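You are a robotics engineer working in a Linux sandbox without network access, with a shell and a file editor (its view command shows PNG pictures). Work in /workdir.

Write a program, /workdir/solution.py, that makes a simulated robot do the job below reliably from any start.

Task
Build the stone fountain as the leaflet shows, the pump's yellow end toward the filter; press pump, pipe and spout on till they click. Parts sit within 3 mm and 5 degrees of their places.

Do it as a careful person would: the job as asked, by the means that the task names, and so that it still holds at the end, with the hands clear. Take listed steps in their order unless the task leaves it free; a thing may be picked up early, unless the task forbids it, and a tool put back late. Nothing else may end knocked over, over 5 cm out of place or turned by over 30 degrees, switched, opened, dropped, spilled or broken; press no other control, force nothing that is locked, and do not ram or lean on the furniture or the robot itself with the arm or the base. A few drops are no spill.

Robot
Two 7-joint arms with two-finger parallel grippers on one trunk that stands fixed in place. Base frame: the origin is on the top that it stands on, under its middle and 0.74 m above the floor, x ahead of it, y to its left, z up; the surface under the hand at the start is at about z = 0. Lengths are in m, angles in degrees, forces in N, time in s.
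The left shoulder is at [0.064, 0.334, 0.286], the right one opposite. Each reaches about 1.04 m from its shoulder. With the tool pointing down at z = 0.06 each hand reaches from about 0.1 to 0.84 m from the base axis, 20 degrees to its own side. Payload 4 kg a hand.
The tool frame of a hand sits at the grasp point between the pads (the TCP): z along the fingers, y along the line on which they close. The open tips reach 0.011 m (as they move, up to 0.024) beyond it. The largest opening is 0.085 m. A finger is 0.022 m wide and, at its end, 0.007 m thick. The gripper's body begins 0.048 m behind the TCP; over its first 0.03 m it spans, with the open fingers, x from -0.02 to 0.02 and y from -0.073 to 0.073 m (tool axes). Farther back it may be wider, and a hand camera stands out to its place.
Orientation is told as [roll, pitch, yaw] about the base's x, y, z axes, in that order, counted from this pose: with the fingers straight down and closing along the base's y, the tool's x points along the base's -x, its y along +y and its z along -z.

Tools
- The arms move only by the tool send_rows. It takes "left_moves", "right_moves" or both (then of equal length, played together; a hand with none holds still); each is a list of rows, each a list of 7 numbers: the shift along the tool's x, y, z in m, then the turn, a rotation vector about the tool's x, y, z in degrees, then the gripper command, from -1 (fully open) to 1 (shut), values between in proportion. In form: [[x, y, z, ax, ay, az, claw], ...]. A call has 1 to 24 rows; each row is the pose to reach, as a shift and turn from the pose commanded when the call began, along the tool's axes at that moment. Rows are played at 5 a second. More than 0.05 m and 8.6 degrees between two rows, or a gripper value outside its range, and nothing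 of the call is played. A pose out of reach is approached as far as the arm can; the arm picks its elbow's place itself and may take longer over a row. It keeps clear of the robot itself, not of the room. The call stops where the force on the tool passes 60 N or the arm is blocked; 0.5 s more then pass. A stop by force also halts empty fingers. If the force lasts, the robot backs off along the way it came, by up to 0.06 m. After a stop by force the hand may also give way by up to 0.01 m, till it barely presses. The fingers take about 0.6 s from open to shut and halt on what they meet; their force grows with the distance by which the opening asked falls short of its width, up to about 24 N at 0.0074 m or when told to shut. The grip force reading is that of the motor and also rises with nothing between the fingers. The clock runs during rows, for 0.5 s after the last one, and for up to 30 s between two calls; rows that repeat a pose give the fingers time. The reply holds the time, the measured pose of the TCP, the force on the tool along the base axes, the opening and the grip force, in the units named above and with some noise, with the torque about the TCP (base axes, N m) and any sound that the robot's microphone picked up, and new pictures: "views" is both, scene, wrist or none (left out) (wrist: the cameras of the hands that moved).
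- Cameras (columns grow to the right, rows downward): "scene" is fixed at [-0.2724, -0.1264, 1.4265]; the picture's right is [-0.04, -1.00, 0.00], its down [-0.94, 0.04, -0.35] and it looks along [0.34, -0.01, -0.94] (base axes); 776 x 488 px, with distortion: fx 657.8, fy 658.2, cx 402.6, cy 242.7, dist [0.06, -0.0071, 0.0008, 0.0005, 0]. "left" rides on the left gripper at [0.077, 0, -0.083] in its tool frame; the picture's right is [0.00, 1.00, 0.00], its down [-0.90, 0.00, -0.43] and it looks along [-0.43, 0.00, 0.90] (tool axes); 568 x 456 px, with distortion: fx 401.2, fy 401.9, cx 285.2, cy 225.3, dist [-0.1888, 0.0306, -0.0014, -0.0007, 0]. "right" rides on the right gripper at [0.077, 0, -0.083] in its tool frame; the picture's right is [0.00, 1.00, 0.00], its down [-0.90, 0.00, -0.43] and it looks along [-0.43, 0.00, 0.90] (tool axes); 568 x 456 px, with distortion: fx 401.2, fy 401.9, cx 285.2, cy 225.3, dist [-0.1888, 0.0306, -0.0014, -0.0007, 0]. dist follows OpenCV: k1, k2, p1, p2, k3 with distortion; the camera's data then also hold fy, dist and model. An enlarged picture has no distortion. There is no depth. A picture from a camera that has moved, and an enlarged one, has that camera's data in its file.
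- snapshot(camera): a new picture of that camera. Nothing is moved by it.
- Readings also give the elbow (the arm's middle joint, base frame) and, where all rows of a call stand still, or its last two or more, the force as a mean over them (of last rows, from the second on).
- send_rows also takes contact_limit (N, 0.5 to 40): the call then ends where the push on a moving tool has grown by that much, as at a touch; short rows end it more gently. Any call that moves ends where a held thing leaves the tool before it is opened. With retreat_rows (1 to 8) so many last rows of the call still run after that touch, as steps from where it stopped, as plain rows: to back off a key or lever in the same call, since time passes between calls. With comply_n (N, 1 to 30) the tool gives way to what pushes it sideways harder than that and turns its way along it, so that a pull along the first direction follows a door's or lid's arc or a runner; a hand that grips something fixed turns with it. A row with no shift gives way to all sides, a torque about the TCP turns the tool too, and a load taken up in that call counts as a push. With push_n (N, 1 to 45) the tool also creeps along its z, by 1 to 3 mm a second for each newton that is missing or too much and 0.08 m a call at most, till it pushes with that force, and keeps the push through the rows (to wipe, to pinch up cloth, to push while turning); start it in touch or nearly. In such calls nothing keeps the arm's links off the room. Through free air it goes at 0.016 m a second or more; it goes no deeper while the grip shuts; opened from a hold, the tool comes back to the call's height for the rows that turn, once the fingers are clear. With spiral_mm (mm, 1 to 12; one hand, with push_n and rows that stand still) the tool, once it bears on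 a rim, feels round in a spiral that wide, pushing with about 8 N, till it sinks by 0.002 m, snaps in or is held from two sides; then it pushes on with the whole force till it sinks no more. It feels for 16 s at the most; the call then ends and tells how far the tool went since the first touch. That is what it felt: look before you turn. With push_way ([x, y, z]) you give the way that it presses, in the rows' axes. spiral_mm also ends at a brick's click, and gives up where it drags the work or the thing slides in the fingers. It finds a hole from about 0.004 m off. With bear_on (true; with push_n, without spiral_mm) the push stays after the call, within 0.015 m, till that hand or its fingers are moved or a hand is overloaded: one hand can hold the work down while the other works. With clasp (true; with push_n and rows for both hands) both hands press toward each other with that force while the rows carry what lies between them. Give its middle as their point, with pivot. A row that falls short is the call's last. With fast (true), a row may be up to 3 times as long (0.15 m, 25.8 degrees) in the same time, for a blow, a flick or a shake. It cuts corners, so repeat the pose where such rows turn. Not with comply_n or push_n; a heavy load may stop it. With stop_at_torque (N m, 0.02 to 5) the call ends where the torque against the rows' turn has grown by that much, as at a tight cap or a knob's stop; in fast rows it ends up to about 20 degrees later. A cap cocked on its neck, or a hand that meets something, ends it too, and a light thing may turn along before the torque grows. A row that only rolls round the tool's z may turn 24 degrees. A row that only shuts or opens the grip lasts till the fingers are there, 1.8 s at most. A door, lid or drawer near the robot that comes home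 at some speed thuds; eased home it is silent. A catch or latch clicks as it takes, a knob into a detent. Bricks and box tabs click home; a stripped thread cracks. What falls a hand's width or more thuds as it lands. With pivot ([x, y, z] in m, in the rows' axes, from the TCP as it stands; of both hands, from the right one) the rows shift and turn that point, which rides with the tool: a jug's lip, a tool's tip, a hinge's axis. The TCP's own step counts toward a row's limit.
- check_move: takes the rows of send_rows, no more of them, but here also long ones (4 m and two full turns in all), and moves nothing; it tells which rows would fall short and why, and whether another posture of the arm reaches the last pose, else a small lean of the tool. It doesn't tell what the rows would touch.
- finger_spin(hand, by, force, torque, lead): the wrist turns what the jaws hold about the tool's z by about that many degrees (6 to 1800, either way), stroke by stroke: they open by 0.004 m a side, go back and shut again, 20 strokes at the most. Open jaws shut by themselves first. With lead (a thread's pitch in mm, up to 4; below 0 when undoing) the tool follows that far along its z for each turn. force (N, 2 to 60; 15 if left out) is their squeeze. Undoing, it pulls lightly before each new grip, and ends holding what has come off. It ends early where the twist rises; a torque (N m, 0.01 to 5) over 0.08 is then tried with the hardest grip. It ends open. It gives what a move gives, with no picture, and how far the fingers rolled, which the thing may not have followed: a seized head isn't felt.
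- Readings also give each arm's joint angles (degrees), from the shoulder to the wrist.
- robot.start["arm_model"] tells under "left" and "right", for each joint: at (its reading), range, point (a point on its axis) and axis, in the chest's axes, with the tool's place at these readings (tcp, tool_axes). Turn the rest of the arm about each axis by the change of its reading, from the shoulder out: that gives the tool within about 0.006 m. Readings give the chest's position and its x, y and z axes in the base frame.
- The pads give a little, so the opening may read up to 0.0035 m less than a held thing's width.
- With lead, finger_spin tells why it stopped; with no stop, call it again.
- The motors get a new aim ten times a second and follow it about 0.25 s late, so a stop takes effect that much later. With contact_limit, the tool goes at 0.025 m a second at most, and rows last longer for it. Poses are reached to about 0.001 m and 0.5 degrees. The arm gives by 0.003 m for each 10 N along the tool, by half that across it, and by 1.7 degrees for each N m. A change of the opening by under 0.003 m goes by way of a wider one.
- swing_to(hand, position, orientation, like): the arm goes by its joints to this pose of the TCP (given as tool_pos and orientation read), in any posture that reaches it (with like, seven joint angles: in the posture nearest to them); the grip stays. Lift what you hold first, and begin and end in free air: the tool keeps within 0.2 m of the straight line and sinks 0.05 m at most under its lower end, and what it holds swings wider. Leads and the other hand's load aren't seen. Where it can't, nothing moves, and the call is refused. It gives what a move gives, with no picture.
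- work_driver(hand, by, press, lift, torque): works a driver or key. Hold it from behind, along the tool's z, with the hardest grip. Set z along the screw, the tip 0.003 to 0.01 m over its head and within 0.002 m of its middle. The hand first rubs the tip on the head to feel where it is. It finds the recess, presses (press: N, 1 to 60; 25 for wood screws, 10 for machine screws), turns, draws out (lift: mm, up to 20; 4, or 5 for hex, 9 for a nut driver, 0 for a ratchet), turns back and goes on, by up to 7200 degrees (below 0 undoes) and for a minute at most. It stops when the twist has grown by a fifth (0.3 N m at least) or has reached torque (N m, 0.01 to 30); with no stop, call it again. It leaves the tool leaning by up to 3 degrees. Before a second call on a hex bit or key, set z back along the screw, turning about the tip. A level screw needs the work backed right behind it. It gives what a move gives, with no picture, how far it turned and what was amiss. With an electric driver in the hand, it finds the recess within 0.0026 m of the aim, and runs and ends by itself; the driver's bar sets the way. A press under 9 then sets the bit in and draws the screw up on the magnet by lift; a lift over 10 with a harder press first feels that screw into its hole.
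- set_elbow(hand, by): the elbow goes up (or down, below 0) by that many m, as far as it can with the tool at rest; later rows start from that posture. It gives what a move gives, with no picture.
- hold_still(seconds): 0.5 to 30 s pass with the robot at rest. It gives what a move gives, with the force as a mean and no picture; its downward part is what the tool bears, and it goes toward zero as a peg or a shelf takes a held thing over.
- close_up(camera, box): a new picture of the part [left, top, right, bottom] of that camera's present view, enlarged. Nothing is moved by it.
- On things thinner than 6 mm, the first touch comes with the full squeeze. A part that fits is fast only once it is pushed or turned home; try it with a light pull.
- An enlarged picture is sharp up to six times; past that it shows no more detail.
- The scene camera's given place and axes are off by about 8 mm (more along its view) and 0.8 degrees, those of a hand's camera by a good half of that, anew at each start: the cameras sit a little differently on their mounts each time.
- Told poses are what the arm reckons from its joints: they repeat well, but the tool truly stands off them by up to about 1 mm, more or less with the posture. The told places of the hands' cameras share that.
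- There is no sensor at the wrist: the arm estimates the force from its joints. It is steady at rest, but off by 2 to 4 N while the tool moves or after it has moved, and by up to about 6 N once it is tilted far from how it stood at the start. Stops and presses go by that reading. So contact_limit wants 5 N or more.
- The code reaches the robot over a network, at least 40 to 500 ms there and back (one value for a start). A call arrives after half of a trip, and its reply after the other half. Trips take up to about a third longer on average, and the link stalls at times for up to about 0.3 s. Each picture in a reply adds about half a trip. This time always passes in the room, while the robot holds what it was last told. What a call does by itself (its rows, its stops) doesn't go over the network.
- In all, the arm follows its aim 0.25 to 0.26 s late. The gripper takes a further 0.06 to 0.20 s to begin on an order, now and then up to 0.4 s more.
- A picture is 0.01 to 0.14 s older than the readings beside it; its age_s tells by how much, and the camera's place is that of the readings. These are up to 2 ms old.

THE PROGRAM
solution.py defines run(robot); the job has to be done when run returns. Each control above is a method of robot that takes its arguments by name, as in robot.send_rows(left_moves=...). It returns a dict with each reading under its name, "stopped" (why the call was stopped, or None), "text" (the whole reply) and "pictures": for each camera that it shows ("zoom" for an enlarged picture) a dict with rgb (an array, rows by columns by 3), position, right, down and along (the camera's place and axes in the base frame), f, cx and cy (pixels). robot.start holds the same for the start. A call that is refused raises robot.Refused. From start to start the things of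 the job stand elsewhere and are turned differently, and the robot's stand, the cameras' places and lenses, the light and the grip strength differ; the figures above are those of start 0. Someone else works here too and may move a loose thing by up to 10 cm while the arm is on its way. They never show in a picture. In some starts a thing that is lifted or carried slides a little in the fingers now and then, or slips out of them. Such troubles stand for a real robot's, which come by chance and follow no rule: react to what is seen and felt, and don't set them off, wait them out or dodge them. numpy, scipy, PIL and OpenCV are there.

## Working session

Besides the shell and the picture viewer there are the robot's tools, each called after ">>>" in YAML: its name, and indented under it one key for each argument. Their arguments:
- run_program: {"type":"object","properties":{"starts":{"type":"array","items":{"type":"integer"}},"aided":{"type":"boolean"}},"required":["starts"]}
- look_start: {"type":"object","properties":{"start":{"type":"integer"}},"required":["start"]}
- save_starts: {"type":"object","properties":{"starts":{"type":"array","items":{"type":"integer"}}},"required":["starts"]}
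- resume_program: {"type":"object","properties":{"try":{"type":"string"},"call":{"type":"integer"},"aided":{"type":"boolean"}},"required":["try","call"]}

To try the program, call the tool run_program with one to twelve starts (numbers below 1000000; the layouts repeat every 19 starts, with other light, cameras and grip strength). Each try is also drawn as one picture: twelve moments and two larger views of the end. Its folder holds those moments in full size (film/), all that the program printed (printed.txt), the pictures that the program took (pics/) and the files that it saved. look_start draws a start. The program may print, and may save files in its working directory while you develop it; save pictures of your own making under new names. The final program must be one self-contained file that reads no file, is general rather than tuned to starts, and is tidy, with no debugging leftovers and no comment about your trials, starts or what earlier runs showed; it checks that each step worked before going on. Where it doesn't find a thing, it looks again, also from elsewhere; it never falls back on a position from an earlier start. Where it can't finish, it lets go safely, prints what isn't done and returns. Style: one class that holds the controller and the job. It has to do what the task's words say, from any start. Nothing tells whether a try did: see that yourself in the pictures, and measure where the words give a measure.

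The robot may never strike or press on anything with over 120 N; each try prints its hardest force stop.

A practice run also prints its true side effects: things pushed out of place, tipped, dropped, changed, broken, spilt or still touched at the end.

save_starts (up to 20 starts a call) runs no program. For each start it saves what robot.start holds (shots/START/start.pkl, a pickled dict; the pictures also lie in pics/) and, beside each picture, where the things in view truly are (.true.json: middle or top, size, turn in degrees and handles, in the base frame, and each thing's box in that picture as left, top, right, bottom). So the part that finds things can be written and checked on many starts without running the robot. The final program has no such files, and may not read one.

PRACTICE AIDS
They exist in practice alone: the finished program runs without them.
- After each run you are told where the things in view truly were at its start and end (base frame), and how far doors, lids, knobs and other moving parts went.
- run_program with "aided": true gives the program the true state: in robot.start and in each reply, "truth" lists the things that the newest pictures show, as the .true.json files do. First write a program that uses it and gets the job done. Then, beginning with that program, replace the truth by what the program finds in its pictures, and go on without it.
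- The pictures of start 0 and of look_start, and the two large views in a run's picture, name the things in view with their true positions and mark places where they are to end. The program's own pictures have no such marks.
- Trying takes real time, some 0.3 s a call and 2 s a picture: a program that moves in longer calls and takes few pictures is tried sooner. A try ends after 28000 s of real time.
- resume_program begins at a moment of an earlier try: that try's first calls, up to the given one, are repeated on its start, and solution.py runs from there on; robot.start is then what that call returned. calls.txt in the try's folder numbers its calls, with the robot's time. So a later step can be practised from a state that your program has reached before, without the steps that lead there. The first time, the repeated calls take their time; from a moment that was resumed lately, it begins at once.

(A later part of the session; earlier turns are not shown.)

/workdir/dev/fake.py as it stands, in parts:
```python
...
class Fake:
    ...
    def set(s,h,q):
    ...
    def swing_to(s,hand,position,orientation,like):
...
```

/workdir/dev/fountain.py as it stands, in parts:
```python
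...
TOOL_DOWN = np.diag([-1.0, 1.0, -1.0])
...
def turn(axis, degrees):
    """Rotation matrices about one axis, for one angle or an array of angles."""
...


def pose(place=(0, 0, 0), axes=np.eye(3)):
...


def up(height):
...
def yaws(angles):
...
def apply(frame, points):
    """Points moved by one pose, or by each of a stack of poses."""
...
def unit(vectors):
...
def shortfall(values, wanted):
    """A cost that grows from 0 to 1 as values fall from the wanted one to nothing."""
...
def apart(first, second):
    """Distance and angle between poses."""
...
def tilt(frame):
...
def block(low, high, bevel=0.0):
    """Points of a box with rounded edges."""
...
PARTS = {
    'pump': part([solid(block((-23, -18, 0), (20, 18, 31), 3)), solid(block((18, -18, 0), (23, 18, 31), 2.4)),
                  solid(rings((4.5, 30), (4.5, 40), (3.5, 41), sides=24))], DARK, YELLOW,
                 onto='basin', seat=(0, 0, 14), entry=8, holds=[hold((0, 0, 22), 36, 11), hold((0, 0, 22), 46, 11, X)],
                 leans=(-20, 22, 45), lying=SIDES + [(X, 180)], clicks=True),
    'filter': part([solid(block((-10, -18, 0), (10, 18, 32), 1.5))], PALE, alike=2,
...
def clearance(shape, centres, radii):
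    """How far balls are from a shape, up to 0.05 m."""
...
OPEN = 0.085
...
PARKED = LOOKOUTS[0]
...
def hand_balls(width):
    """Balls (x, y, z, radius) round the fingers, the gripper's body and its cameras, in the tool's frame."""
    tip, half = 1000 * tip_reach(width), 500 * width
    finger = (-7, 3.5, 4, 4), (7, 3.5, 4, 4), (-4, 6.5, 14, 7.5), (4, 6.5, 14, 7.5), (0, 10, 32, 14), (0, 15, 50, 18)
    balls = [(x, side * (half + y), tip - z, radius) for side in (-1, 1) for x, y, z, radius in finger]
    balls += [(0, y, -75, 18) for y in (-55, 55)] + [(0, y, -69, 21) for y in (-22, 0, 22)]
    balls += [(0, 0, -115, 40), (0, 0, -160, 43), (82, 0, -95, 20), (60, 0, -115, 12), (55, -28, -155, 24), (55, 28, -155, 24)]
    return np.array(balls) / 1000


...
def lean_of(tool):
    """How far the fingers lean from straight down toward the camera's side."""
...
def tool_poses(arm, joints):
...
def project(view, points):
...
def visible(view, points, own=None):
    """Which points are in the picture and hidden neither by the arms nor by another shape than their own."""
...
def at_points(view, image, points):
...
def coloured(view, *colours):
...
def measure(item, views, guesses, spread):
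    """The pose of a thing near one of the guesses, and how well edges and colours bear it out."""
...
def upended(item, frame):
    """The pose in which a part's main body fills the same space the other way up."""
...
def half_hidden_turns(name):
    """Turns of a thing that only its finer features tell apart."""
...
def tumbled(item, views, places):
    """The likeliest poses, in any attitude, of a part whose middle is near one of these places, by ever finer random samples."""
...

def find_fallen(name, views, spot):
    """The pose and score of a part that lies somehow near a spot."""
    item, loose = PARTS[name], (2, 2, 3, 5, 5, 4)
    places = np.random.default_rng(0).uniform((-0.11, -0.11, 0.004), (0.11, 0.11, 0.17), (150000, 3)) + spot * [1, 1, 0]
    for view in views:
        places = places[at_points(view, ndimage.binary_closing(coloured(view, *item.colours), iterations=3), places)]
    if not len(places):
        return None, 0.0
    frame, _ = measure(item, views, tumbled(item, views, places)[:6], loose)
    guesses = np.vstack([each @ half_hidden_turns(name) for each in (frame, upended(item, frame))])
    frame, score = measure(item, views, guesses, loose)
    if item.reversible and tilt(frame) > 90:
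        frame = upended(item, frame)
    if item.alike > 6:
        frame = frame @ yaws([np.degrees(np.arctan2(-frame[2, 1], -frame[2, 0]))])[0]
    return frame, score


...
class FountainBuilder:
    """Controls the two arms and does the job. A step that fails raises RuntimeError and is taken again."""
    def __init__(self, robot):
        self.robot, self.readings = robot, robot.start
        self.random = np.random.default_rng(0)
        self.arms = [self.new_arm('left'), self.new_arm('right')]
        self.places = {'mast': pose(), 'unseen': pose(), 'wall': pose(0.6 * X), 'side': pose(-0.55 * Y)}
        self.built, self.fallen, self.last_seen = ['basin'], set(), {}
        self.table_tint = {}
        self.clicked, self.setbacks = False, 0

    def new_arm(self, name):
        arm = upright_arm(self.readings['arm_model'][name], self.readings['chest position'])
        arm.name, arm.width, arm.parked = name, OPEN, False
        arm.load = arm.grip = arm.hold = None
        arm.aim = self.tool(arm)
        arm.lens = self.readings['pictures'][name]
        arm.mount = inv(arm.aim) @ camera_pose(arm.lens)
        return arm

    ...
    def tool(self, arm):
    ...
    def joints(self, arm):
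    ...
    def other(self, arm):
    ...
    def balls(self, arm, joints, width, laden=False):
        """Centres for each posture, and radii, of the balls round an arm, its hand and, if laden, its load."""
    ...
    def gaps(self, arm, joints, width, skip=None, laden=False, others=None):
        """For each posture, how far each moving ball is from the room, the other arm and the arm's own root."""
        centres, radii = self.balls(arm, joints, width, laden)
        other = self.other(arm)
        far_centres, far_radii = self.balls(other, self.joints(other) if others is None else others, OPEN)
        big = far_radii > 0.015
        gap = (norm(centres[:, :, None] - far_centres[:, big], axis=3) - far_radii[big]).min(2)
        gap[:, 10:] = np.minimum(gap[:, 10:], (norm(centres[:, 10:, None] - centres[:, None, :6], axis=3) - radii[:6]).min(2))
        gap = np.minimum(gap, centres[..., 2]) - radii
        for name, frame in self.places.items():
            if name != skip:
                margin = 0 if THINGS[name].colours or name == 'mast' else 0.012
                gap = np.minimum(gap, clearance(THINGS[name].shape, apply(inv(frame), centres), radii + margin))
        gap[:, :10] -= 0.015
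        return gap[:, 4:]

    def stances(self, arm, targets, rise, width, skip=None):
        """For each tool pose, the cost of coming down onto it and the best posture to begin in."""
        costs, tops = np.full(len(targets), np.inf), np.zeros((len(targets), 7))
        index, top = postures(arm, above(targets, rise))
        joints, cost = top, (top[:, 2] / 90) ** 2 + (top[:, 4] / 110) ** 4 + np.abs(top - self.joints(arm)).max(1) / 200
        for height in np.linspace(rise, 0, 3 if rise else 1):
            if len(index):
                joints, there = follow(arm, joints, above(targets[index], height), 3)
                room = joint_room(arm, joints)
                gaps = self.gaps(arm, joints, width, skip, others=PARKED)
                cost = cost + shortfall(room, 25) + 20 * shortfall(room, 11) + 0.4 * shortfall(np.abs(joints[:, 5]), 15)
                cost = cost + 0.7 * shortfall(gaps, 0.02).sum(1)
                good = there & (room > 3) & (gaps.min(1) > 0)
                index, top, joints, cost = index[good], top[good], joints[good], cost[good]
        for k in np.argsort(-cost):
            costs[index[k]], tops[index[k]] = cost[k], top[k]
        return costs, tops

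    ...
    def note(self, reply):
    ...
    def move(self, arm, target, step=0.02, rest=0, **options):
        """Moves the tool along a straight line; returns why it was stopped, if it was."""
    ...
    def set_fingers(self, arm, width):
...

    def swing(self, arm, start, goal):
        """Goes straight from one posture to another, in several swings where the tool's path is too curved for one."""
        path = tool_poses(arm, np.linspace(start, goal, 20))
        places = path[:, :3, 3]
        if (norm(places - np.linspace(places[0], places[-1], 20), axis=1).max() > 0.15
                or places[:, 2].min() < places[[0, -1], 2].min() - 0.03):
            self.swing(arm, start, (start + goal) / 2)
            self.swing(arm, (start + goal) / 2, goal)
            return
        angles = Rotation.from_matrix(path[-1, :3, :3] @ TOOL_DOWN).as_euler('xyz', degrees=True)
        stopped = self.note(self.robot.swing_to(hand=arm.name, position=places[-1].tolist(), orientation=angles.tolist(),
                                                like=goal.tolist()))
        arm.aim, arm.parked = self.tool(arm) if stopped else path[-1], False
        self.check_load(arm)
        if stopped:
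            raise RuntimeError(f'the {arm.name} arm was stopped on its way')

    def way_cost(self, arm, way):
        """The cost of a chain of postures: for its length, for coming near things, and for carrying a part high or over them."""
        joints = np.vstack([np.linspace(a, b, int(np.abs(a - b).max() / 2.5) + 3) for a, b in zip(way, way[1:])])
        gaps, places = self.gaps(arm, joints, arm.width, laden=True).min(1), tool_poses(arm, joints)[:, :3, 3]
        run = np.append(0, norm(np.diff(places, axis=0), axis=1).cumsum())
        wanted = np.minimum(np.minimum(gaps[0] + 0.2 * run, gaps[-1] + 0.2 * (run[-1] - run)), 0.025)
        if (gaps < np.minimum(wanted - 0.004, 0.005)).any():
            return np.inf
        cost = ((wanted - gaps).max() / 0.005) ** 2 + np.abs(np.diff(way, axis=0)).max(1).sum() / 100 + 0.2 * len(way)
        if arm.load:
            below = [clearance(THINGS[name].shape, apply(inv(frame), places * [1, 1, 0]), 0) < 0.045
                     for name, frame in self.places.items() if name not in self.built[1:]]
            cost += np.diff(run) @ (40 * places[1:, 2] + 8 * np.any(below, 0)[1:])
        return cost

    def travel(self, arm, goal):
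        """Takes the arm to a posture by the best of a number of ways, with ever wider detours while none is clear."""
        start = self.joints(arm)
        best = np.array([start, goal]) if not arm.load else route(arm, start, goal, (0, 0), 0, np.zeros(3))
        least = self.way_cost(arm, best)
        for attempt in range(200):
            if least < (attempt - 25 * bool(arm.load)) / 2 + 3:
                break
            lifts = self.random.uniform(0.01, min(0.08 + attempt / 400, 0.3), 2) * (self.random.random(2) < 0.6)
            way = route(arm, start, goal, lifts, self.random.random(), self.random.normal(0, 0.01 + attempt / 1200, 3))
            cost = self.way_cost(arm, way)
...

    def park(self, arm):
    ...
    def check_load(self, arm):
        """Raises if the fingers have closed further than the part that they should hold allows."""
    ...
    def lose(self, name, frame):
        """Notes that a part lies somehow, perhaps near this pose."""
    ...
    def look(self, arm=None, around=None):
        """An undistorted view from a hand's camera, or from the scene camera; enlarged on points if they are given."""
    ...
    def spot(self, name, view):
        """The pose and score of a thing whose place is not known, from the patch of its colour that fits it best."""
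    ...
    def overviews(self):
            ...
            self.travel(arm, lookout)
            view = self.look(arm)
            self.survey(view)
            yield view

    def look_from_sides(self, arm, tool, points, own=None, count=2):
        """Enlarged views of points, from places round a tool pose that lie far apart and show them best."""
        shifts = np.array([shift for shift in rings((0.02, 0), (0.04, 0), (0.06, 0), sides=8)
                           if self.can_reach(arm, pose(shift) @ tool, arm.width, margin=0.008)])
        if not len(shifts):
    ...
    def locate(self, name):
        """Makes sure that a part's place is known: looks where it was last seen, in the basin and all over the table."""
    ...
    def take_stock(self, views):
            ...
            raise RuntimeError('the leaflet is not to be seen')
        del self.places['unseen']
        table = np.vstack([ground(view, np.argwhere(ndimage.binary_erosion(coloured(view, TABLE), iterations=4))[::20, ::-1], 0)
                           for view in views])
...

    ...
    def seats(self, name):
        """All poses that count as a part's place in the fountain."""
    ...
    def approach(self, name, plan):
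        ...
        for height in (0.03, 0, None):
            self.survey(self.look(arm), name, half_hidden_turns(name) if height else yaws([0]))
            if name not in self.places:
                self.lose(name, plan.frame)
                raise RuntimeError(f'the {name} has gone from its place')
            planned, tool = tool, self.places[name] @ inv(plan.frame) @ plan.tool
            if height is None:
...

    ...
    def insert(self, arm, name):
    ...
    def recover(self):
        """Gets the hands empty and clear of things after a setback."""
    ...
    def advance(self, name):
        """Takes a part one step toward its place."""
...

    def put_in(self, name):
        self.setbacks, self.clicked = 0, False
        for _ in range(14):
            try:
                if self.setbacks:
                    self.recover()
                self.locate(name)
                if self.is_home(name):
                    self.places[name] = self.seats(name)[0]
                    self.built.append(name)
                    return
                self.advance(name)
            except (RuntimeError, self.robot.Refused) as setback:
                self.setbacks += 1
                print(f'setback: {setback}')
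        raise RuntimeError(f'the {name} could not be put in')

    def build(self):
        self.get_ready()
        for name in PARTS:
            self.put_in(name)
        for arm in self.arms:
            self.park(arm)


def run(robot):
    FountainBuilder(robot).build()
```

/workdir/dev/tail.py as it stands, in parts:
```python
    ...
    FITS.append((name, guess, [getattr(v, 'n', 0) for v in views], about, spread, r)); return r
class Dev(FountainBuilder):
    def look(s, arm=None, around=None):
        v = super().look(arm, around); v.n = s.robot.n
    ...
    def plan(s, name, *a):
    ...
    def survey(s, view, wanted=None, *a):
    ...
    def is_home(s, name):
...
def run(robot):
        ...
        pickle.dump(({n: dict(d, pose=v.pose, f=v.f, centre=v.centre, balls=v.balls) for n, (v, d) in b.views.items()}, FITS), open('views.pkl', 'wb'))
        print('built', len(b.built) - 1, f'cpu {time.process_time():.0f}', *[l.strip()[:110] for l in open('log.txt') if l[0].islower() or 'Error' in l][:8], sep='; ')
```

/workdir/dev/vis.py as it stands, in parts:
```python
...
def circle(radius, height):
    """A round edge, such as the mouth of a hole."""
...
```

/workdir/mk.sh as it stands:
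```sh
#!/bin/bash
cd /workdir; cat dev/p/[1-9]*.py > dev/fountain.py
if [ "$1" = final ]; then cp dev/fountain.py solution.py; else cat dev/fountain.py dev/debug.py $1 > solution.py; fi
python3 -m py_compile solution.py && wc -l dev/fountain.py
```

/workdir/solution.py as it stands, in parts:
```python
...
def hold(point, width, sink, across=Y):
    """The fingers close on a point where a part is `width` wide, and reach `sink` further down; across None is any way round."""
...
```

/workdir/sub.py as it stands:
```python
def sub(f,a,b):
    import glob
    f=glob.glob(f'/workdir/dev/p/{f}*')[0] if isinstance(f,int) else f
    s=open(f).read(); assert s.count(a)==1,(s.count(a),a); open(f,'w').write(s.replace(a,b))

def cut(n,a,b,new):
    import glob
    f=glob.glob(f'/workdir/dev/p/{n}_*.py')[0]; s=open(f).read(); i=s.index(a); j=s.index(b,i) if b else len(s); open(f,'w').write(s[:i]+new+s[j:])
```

View /workdir/pics/a.png

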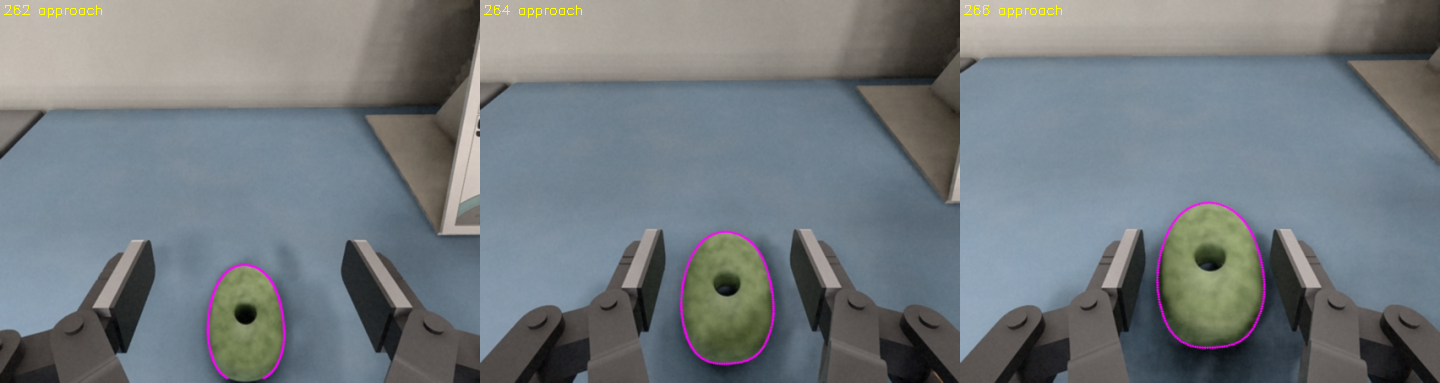

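```bash
cd /workdir && cat > dev/tail_hand.py <<'E'
def run(robot):
    b = FountainBuilder(robot); l, r = b.arms; ims = []
    b.park(l); b.park(r)
    # right hand held level in mid air, left camera looks at it from the side
    T = pose((0.40, -0.12, 0.42), turn(Z, 0) @ TOOL_DOWN @ turn(Y, 70))
    c, q = b.stances(r, T[None], 0, 0.06); print(c); b.travel(r, q[0]); b.set_fingers(r, 0.06)
    U = pose((0.28, 0.2, 0.47), turn(Z, -90) @ TOOL_DOWN @ turn(Y, 100))
    c, q = b.stances(l, U[None], 0, OPEN); print(c); b.travel(l, q[0])
    for k in range(2):
        v = b.look(l); im = v.rgb.clip(0, 255).astype('u1').copy()
        cs, rs = b.balls(r, b.joints(r), 0.06)
        for p, rad in zip(cs[0], rs):
            u = project(v, p[None])[0]; cv2.circle(im, tuple(int(x) for x in u), int(rad * v.f / apply(inv(v.pose), p)[2]) if apply(inv(v.pose), p)[2] > 0.05 else 1, (255, 0, 255), 1)
        ims.append(im)
        if not k: b.move(r, r.aim @ pose(axes=turn(Z, 90 if b.joints(r)[6] > 0 else -90)))
    cv2.imwrite('hand.png', np.hstack(ims)[..., ::-1])
E
./mk.sh dev/tail_hand.py
```

```text
1441 dev/fountain.py
```

>>> run_program:
  starts: [6]
  aided: true

```text
start 6: the program crashed; ended at 28 s after 9 calls; force stops 0; side effects: none; picture: runs/022_start6/film.png
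truly, at the start (base frame, m): fountain basin middle [0.373, -0.106, 0.032], turned -102.0 degrees; filter block middle [0.199, 0.248, 0.016], turned 106.0 degrees; basin cover middle [0.562, 0.281, 0.01], turned -102.0 degrees; large black stone middle [0.405, -0.506, 0.012], turned -117.0 degrees; red stone middle [0.189, -0.328, 0.011], turned -121.0 degrees; green stone middle [0.294, -0.415, 0.01], turned -175.0 degrees; small white stone middle [0.457, -0.317, 0.009], turned -81.0 degrees; cordless pump middle [0.231, 0.186, 0.021], turned -107.0 degrees; copper pipe middle [0.393, 0.129, 0.071], turned 70.0 degrees; copper spout middle [0.165, -0.068, 0.012], turned -108.0 degrees; leaflet middle [0.621, -0.14, 0.133], turned -90.0 degrees; peg stand middle [0.393, 0.129, 0.015], turned 70.0 degrees
truly, at the end (base frame, m): fountain basin middle [0.373, -0.106, 0.032], turned -102.0 degrees; filter block middle [0.199, 0.248, 0.016], turned 106.0 degrees; basin cover middle [0.562, 0.281, 0.01], turned -102.0 degrees; large black stone middle [0.405, -0.506, 0.012], turned -117.0 degrees; red stone middle [0.189, -0.328, 0.011], turned -121.0 degrees; green stone middle [0.294, -0.415, 0.01], turned -175.0 degrees; small white stone middle [0.457, -0.317, 0.009], turned -81.0 degrees; cordless pump middle [0.231, 0.186, 0.021], turned -107.0 degrees; copper pipe middle [0.393, 0.129, 0.071], turned 70.0 degrees; copper spout middle [0.165, -0.068, 0.012], turned -108.0 degrees
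[inf]
[inf]
Traceback (most recent call last):
  File "solution.py", line 1482, in run
    v = b.look(l); im = v.rgb.clip(0, 255).astype('u1').copy()
  File "solution.py", line 951, in look
    self.balance(view, camera)
    ~~~~~~~~~~~~^^^^^^^^^^^^^^
  File "solution.py", line 964, in balance
    self.table_tint[camera] = samples[crowd.argmax()]
                                      ~~~~~~~~~~~~^^
ValueError: attempt to get argmax of an empty sequence
```

```bash
cd /workdir && cat > dev/tail_hand.py <<'E'
def run(robot):
    b = FountainBuilder(robot); ims = []
    for a, s in zip(b.arms[::-1], (1, -1)):
        b.park(b.other(a)); b.park(a)
        T = np.array([pose((x, -0.05 * s, z), turn(Z, 90 * s - d * s) @ TOOL_DOWN @ turn(Y, 90) @ turn(Z, r)) for x in (0.3, 0.35) for z in (0.5, 0.6) for d in (0, 20, -20) for r in (90 - 30 * s, -90 - 30 * s)])
        c, q = b.stances(a, T, 0, 0.06); print(c.min()); assert np.isfinite(c.min()); b.travel(a, q[c.argmin()]); b.set_fingers(a, 0.06)
        for k in range(2):
            v = b.look(None, apply(b.tool(a), block((-.12, -.12, -.32), (.12, .12, .03)))); im = v.rgb.clip(0, 255).astype('u1').copy()
            cs, rs = b.balls(a, b.joints(a), 0.06)
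            for p, rad in zip(cs[0], rs):
                u = project(v, p[None])[0]; cv2.circle(im, tuple(int(x) for x in u), int(rad * v.f / apply(inv(v.pose), p)[2]), (255, 0, 255), 1)
            ims.append(im)
            if not k: b.move(a, a.aim @ pose(axes=turn(Z, 60 * s)))
    cv2.imwrite('hand.png', cv2.resize(np.vstack([np.hstack(ims[:2]), np.hstack(ims[2:])])[..., ::-1], None, fx=.9, fy=.9, interpolation=cv2.INTER_AREA))
E
./mk.sh dev/tail_hand.py
```

```text
1441 dev/fountain.py
```

>>> run_program:
  starts: [6]
  aided: true

```text
start 6: the program crashed; ended at 11 s after 2 calls; force stops 0; side effects: none; picture: runs/023_start6/film.png
truly, at the start (base frame, m): fountain basin middle [0.373, -0.106, 0.032], turned -102.0 degrees; filter block middle [0.199, 0.248, 0.016], turned 106.0 degrees; basin cover middle [0.562, 0.281, 0.01], turned -102.0 degrees; large black stone middle [0.405, -0.506, 0.012], turned -117.0 degrees; red stone middle [0.189, -0.328, 0.011], turned -121.0 degrees; green stone middle [0.294, -0.415, 0.01], turned -175.0 degrees; small white stone middle [0.457, -0.317, 0.009], turned -81.0 degrees; cordless pump middle [0.231, 0.186, 0.021], turned -107.0 degrees; copper pipe middle [0.393, 0.129, 0.071], turned 70.0 degrees; copper spout middle [0.165, -0.068, 0.012], turned -108.0 degrees; leaflet middle [0.621, -0.14, 0.133], turned -90.0 degrees; peg stand middle [0.393, 0.129, 0.015], turned 70.0 degrees
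truly, at the end (base frame, m): fountain basin middle [0.373, -0.106, 0.032], turned -102.0 degrees; filter block middle [0.199, 0.248, 0.016], turned 106.0 degrees; basin cover middle [0.562, 0.281, 0.01], turned -102.0 degrees; large black stone middle [0.405, -0.506, 0.012], turned -117.0 degrees; red stone middle [0.189, -0.328, 0.011], turned -121.0 degrees; green stone middle [0.294, -0.415, 0.01], turned -175.0 degrees; small white stone middle [0.457, -0.317, 0.009], turned -81.0 degrees; cordless pump middle [0.231, 0.186, 0.021], turned -107.0 degrees; copper pipe middle [0.393, 0.129, 0.071], turned 70.0 degrees; copper spout middle [0.165, -0.068, 0.012], turned -108.0 degrees
inf
Traceback (most recent call last):
  File "solution.py", line 1478, in run
    c, q = b.stances(a, T, 0, 0.06); print(c.min()); assert np.isfinite(c.min()); b.travel(a, q[c.argmin()]); b.set_fingers(a, 0.06)
                                                            ~~~~~~~~~~~^^^^^^^^^
AssertionError
```

```bash
cd /workdir && cat > /tmp/v.py <<'E'
import sys; sys.path.insert(0,'/workdir/dev')
from fake import *
b=FountainBuilder(Fake(6))
for a, s in zip(b.arms[::-1], (1, -1)):
    b.park(b.other(a)); b.park(a)
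    O=list(product((0.3,0.4,0.5),(0.1,0.2),(0.35,0.45),(0,20,40),(90-30*s,-90-30*s)))
    T = np.array([pose((x, y * s, z), turn(Z, 90 * s - d * s) @ TOOL_DOWN @ turn(Y, -90) @ turn(Z, r)) for x,y,z,d,r in O]); print(T[0])
    c, q = b.stances(a, T, 0, 0.06); print(c.min(),O[c.argmin()],q[c.argmin()])
print(lean_of(pose(axes=TOOL_DOWN@turn(Y,25))), (TOOL_DOWN@turn(Y,25)@a.mount[:3,:3])[:,2])
E
python3 /tmp/v.py
```

```text
[[-0.87 -0.5   0.    0.3 ]
 [ 0.    0.    1.    0.1 ]
 [-0.5   0.87 -0.    0.35]
 [ 0.    0.    0.    1.  ]]
0.6483563530230543 (0.5, 0.2, 0.45, 40, -120) [ 50.35  22.31  -0.01 113.36  -0.49 -45.67 -59.64]
[[ 0.87 -0.5   0.    0.3 ]
 [ 0.   -0.   -1.   -0.1 ]
 [ 0.5   0.87 -0.    0.35]
 [ 0.    0.    0.    1.  ]]
0.6485181752038535 (0.5, 0.2, 0.45, 40, -60) [ 50.33  22.3   -0.01 113.4   -0.47 -45.7  120.34]
25.000000000000004 [ 0.01 -0.   -1.  ]
```

```bash
cd /workdir && sed -i 's/turn(Y, 90) @ turn(Z, r)) for x in (0.3, 0.35) for z in (0.5, 0.6) for d in (0, 20, -20)/turn(Y, -90) @ turn(Z, r)) for x in (0.4, 0.45) for z in (0.45, 0.5) for d in (0, 20)/; s/-0.05 \* s, z/0.15 * s, z/' dev/tail_hand.py; ./mk.sh dev/tail_hand.py
```

```text
1441 dev/fountain.py
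```

>>> run_program:
  starts: [6]
  aided: true

```text
start 6: the program ran to its end; ended at 54 s after 23 calls; force stops 0; side effects: none; picture: runs/024_start6/film.png
truly, at the start (base frame, m): fountain basin middle [0.373, -0.106, 0.032], turned -102.0 degrees; filter block middle [0.199, 0.248, 0.016], turned 106.0 degrees; basin cover middle [0.562, 0.281, 0.01], turned -102.0 degrees; large black stone middle [0.405, -0.506, 0.012], turned -117.0 degrees; red stone middle [0.189, -0.328, 0.011], turned -121.0 degrees; green stone middle [0.294, -0.415, 0.01], turned -175.0 degrees; small white stone middle [0.457, -0.317, 0.009], turned -81.0 degrees; cordless pump middle [0.231, 0.186, 0.021], turned -107.0 degrees; copper pipe middle [0.393, 0.129, 0.071], turned 70.0 degrees; copper spout middle [0.165, -0.068, 0.012], turned -108.0 degrees; leaflet middle [0.621, -0.14, 0.133], turned -90.0 degrees; peg stand middle [0.393, 0.129, 0.015], turned 70.0 degrees
truly, at the end (base frame, m): fountain basin middle [0.373, -0.106, 0.032], turned -102.0 degrees; filter block middle [0.199, 0.248, 0.016], turned 106.0 degrees; basin cover middle [0.562, 0.281, 0.01], turned -102.0 degrees; large black stone middle [0.405, -0.506, 0.012], turned -117.0 degrees; red stone middle [0.189, -0.328, 0.011], turned -121.0 degrees; green stone middle [0.294, -0.415, 0.01], turned -175.0 degrees; small white stone middle [0.457, -0.317, 0.009], turned -81.0 degrees; cordless pump middle [0.231, 0.186, 0.021], turned -107.0 degrees; copper pipe middle [0.393, 0.129, 0.071], turned 70.0 degrees; copper spout middle [0.165, -0.068, 0.012], turned -108.0 degrees
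0.6934676268247816
0.693944749647672
```

View /workdir/runs/024_start6/hand.png

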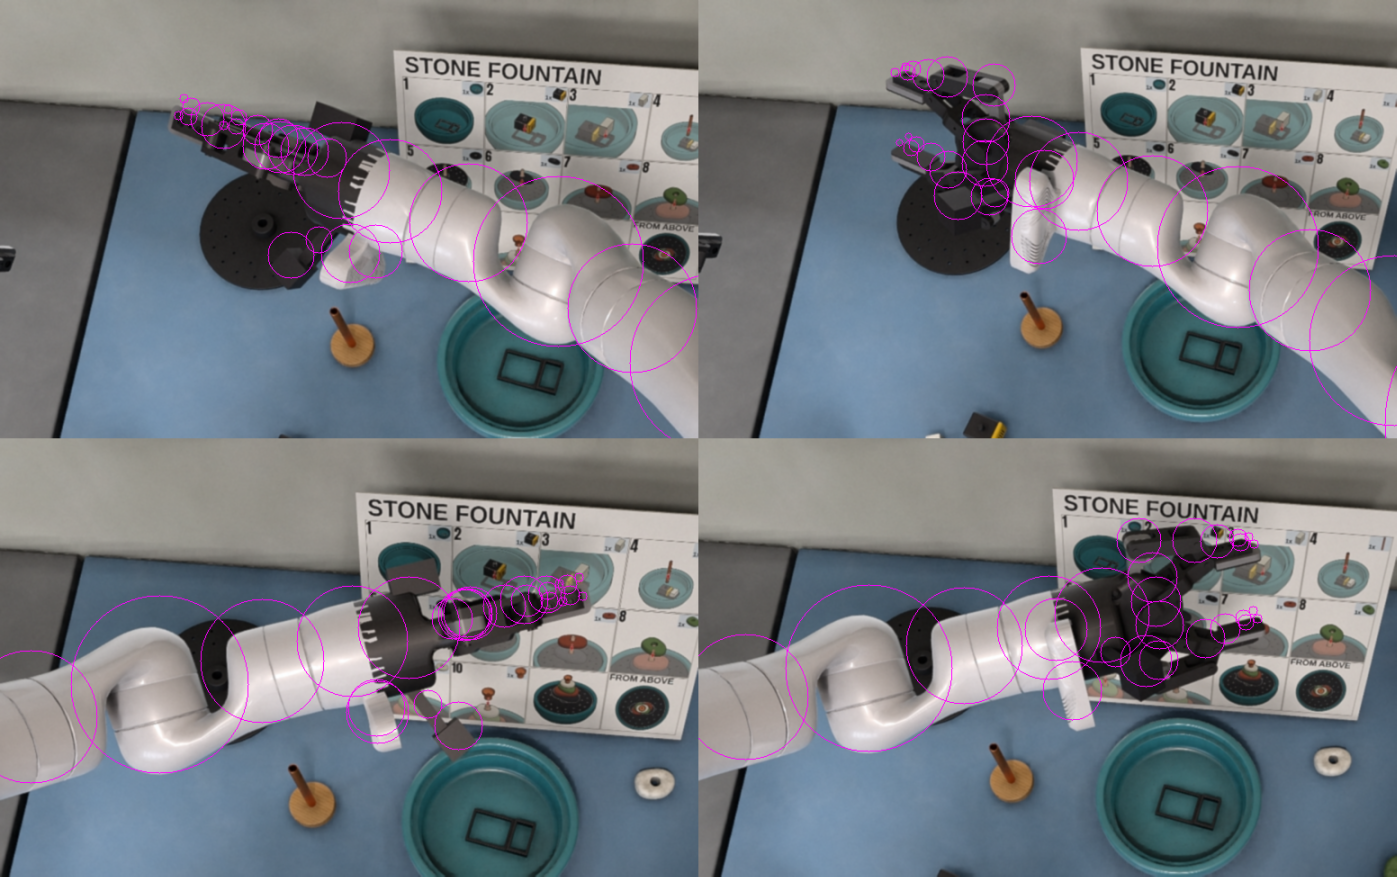

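```bash
cd /workdir && python3 - <<'E'
import sys; sys.path.insert(0,'/workdir')
from sub import sub, cut
sub(3,'''    balls += [(0, 0, -115, 40), (0, 0, -160, 43), (82, 0, -95, 20), (60, 0, -115, 12), (55, -28, -155, 24), (55, 28, -155, 24)]
''','''    balls += [(0, 0, -115, 40), (0, 0, -160, 43), (60, 0, -115, 12)]
    fittings = (82, 10, -95, 22), (55, 28, -155, 24), (-48, 16, -110, 16), (-48, 16, -132, 16)
    balls += [(x, side * y, z, radius) for side in (-1, 1) for x, y, z, radius in fittings]
''')
sub(6,"- far_radii[big]).min(2)\n","- far_radii[big]).min(2) - 0.012\n")
sub(6,"gaps = self.gaps(arm, joints, width, skip, others=PARKED)","gaps = self.gaps(arm, joints, OPEN if height == rise else width, skip, others=PARKED)")
sub(6,'''        for height in np.linspace(rise, 0, 3 if rise else 1):''','''        cost += sum(8 * shortfall(np.abs(top - each).max(1), 70) for each in arm.failed)
        for height in np.linspace(rise, 0, 3 if rise else 1):''')
sub(6,"arm.name, arm.width, arm.parked = name, OPEN, False","arm.name, arm.width, arm.parked, arm.goal, arm.failed = name, OPEN, False, PARKED, []")
sub(6,'''        start = self.joints(arm)
        best =''','''        start, arm.goal, arm.parked = self.joints(arm), goal, False
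        best =''')
cut(6,"    def swing(","    def way_cost",'''    def swing(self, arm, start, goal):
        """Goes straight from one posture to another, by halves where the tool's path is too curved for one swing."""
        path = tool_poses(arm, np.linspace(start, goal, 20))
        places, angles = path[:, :3, 3], Rotation.from_matrix(path[-1, :3, :3] @ TOOL_DOWN).as_euler('xyz', degrees=True)
        reply = None
        if (norm(places - np.linspace(places[0], places[-1], 20), axis=1).max() < 0.15
                and places[:, 2].min() > places[[0, -1], 2].min() - 0.03):
            try:
                reply = self.robot.swing_to(hand=arm.name, position=places[-1].tolist(), orientation=angles.tolist(), like=goal.tolist())
            except self.robot.Refused:
                if np.abs(goal - start).max() < 20:
                    raise
        if reply is None:
            self.swing(arm, start, (start + goal) / 2)
            self.swing(arm, (start + goal) / 2, goal)
            return
        stopped = self.note(reply)
        arm.aim = self.tool(arm) if stopped else path[-1]
        self.check_load(arm)
        if stopped:
            raise RuntimeError(f'the {arm.name} arm was stopped on its way')

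''')
sub(6,"self.built, self.fallen, self.last_seen = ['basin'], set(), {}","self.built, self.fallen, self.last_seen, self.patterns = ['basin'], set(), {}, {}")
cut(5,"def find_fallen(","    if item.reversible and",'''def mottling(item, view, frame):
    """The fine pattern on the top face of a stone, as a unit vector."""
    grid = np.mgrid[-0.055:0.055:0.001, -0.03:0.03:0.001]
    points = np.column_stack([grid.reshape(2, -1).T, np.full(grid[0].size, item.hull[:, 2].max())])
    flat = (clearance(item.shape, points * [1.12, 1.12, 0.99], 0) < 0) & (norm(points[:, :2], axis=1) > 0.009)
    mask = (flat & visible(view, apply(frame, points), item.shape)).reshape(grid[0].shape).astype(float)
    grey = at_points(view, view.tint[..., 2], apply(frame, points)).reshape(mask.shape)
    fine, coarse = (ndimage.gaussian_filter(grey * mask, blur) / (ndimage.gaussian_filter(mask, blur) + 1e-9) for blur in (1, 2))
    return unit(((fine - coarse).clip(-0.03, 0.03) * mask).ravel())


def find_fallen(name, views, spot, pattern):
    """The pose and score of a part that lies somehow near a spot. The pattern of its top face, if known, tells which side is up."""
    def merit(fitted):
        frame, score = fitted
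        if tilt(frame) > 75:
            return score
        return score + (0.04 if pattern is None else max(pattern @ mottling(item, view, frame) for view in views) / 2 - 0.15)

    item, loose = PARTS[name], (2, 2, 3, 5, 5, 4)
    places = np.random.default_rng(0).uniform((-0.11, -0.11, 0.004), (0.11, 0.11, 0.17), (150000, 3)) + spot * [1, 1, 0]
    for view in views:
        places = places[at_points(view, ndimage.binary_closing(coloured(view, *item.colours), iterations=3), places)]
    if not len(places):
        return None, 0.0
    frame, _ = measure(item, views, tumbled(item, views, places)[:6], loose)
    sides = (frame, upended(item, frame))[:len(item.attitudes)]
    frame, score = max((measure(item, views, [side @ each], loose) for side in sides for each in half_hidden_turns(name)), key=merit)
''')
sub(7,"find_fallen(name, views, spot)","find_fallen(name, views, spot, self.patterns.get(name))")
sub(8,'''            self.survey(self.look(arm), name, half_hidden_turns(name) if height else yaws([0]))
            if name not in self.places:
                self.lose(name, plan.frame)
                raise RuntimeError(f'the {name} has gone from its place')
''','''            view = self.look(arm)
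            self.survey(view, name, half_hidden_turns(name) if height else yaws([0]))
            if name not in self.places:
                self.lose(name, plan.frame)
                raise RuntimeError(f'the {name} has gone from its place')
            if 'stone' in name and height and name not in self.fallen:
                self.patterns[name] = mottling(PARTS[name], view, self.places[name])
''')
cut(8,"    def put_in(","def run(",'''    def put_in(self, name):
        """Works at a part, through setbacks, till it is in its place; returns whether it got there."""
        self.setbacks, self.clicked = 0, False
        for arm in self.arms:
            arm.failed = []
        for _ in range(20):
            try:
                if self.setbacks:
                    self.recover()
                self.locate(name)
                if self.is_home(name):
                    self.places[name] = self.seats(name)[apart(self.seats(name), self.places[name])[1].argmin()]
                    self.built.append(name)
                    return True
                self.advance(name)
            except (RuntimeError, self.robot.Refused) as setback:
                self.setbacks += 1
                print(f'setback: {setback}')
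                for arm in self.arms:
                    if not arm.parked and (arm.load or name in self.places):
                        arm.failed.append(arm.goal)
        return False

    def attempt(self, step, *arguments):
        """Takes a step, up to three times; returns whether it worked."""
        for _ in range(3):
            try:
                step(*arguments)
                return True
            except (RuntimeError, self.robot.Refused) as setback:
                print(f'setback: {setback}')
        return False

    def build(self):
        if self.attempt(self.get_ready) and not all(self.put_in(name) for name in PARTS):
            self.attempt(self.recover)
        for arm in self.arms:
            self.attempt(self.park, arm)
        missing = [name for name in PARTS if name not in self.built]
        print(f'not put in: {", ".join(missing)}' if missing else 'the fountain is built')


''')
sub(7,"        del self.places['unseen']\n","        self.places.pop('unseen', None)\n")
E
./mk.sh dev/tail.py; python3 dev/t_plan.py
```

```text
1486 dev/fountain.py
0 pump l4@22w36(1s) filt l5@1w36(1s) pipe l1@15w12(6s) cove l3@36w32(2s) blac r8@43w57(0s) red  r16@22w52(0s) gree r10@36w47>0(1s) whit l6@22w40(0s) spou l2@15w29(3s)
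1 pump r5@29w36(0s) filt r3@15w36(1s) pipe l1@15w12(6s) cove l3@36w32(2s) blac l4@36w57(0s) red  l5@29w52(0s) gree l6@22w47(0s) whit r7@36w40(0s) spou l2@22w29(3s)
2 pump l3@22w36(1s) filt l9@43w36(0s) pipe l1@15w12(5s) cove r3@36w32(2s) blac r3@36w57(0s) red  r4@29w52(0s) gree r6@22w47(0s) whit r16@57w40(0s) spou r2@15w29(3s)
3 pump l4@22w36(1s) filt l3@22w36(1s) pipe r1@8w12(6s) cove r3@36w32(2s) blac r4@36w57(0s) red  r5@29w52(0s) gree r9@36w47(0s) whit l5@22w40(0s) spou r2@15w29(3s)
4 pump l4@29w36(1s) filt r5@15w36(1s) pipe r1@15w12(5s) cove r3@36w32(2s) blac r6@36w57(0s) red  l4@29w52(0s) gree l6@22w47(0s) whit r5@29w40(0s) spou r2@15w29(3s)
5 pump r5@22w36(1s) filt r5@22w36(0s) pipe l1@15w12(5s) cove r3@36w32(2s) blac l6@36w57(0s) red  l6@29w52(0s) gree r6@29w47(0s) whit l4@22w40(0s) spou l2@15w29(3s)
6 pump r4@8w36(1s) filt r4@15w36(1s) pipe l1@15w12(6s) cove l3@36w32(2s) blac r5@36w57(0s) red  l4@29w52(0s) gree r6@22w47(0s) whit r4@22w40(0s) spou l2@15w29(3s)
7 pump l4@8w36(1s) filt r5@22w36(1s) pipe r1@15w12(5s) cove l3@36w32(2s) blac l3@36w57(0s) red  r9@43w52(0s) gree l4@29w47(0s) whit l6@22w40(0s) spou r2@15w29(3s)
8 pump l5@8w36(1s) filt l4@8w36(1s) pipe l1@15w12(6s) cove r3@36w32(2s) blac r5@36w57(0s) red  r10@43w52(0s) gree l4@22w47(0s) whit l6@22w40(0s) spou l2@15w29(2s)
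```

```bash
cd /workdir && python3 - <<'E'
s=open('dev/tail.py').read()
s=s.replace("class Dev(FountainBuilder):\n",'''DROP = {}
class Dev(FountainBuilder):
    left = None; dropped = ()
    def insert(s, arm, name):
        if not hasattr(s, 'dice'): s.dice = np.random.default_rng()
        if name not in s.dropped and s.dice.random() < DROP.get(name, 0):
            s.dropped += (name,); s.left = s.dice.uniform(0.1, 1) * norm((s.tool(arm) - s.places['basin'])[:2, 3])
        return super().insert(arm, name)
    def swing(s, arm, a, b):
        if s.left is not None and arm.load:
            Q = np.linspace(a, b, 30); run = np.append(0, norm(np.diff(tool_poses(arm, Q)[:, :2, 3], axis=0), axis=1).cumsum())
            if run[-1] > s.left:
                k = np.searchsorted(run, s.left); s.left = None; super().swing(arm, a, Q[k]); w = arm.width
                print('DROP', arm.load, s.tool(arm)[:3, 3]); arm.width = arm.hold.width + 0.006
                s.move(arm, pose(0.04 * unit((s.places['basin'] - arm.aim)[:3, 3] * [1, 1, 0]) + 0.01 * Z) @ arm.aim, step=0.012); s.set_fingers(arm, w); s.check_load(arm)
                return
            left, s.left = s.left - run[-1], None; super().swing(arm, a, b); s.left = left; return
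        return super().swing(arm, a, b)
''')
s=s.replace("*[l.strip()[:110] for l in open('log.txt') if l[0].islower() or 'Error' in l][:8]","*[l.strip().replace('setback: the ','').replace(' is not between the fingers',' fell')[:80] for l in open('log.txt') if l[0].islower() or 'Error' in l][:12]")
open('dev/tail.py','w').write(s)
E
cat > mkd.sh <<'E'
#!/bin/bash
# mkd.sh 'python expr for DROP'
cd /workdir; ./mk.sh dev/tail.py; echo "DROP.update($1)" >> solution.py
E
chmod +x mkd.sh; ./mkd.sh "{n: 0.5 for n in PARTS}"; cat > lg.sh <<'E'
#!/bin/bash
# lg.sh RUN : short log of setbacks
grep -E "^(DROP|setback|EXAMINE|EXC|PLAN.*(staged|cost [0-9][0-9])|HOME.*False [0-9]\.|HOME.*False [0-9][0-9]\.|[A-Za-z]*Error|not put)" /workdir/runs/$1/log.txt | sed 's/setback: the //; s/is not between the fingers/fell/' | cut -c1-130 | uniq -c | sed 's/^ *1 //' | head -${2:-40}
E
chmod +x lg.sh
```

```text
1486 dev/fountain.py
```

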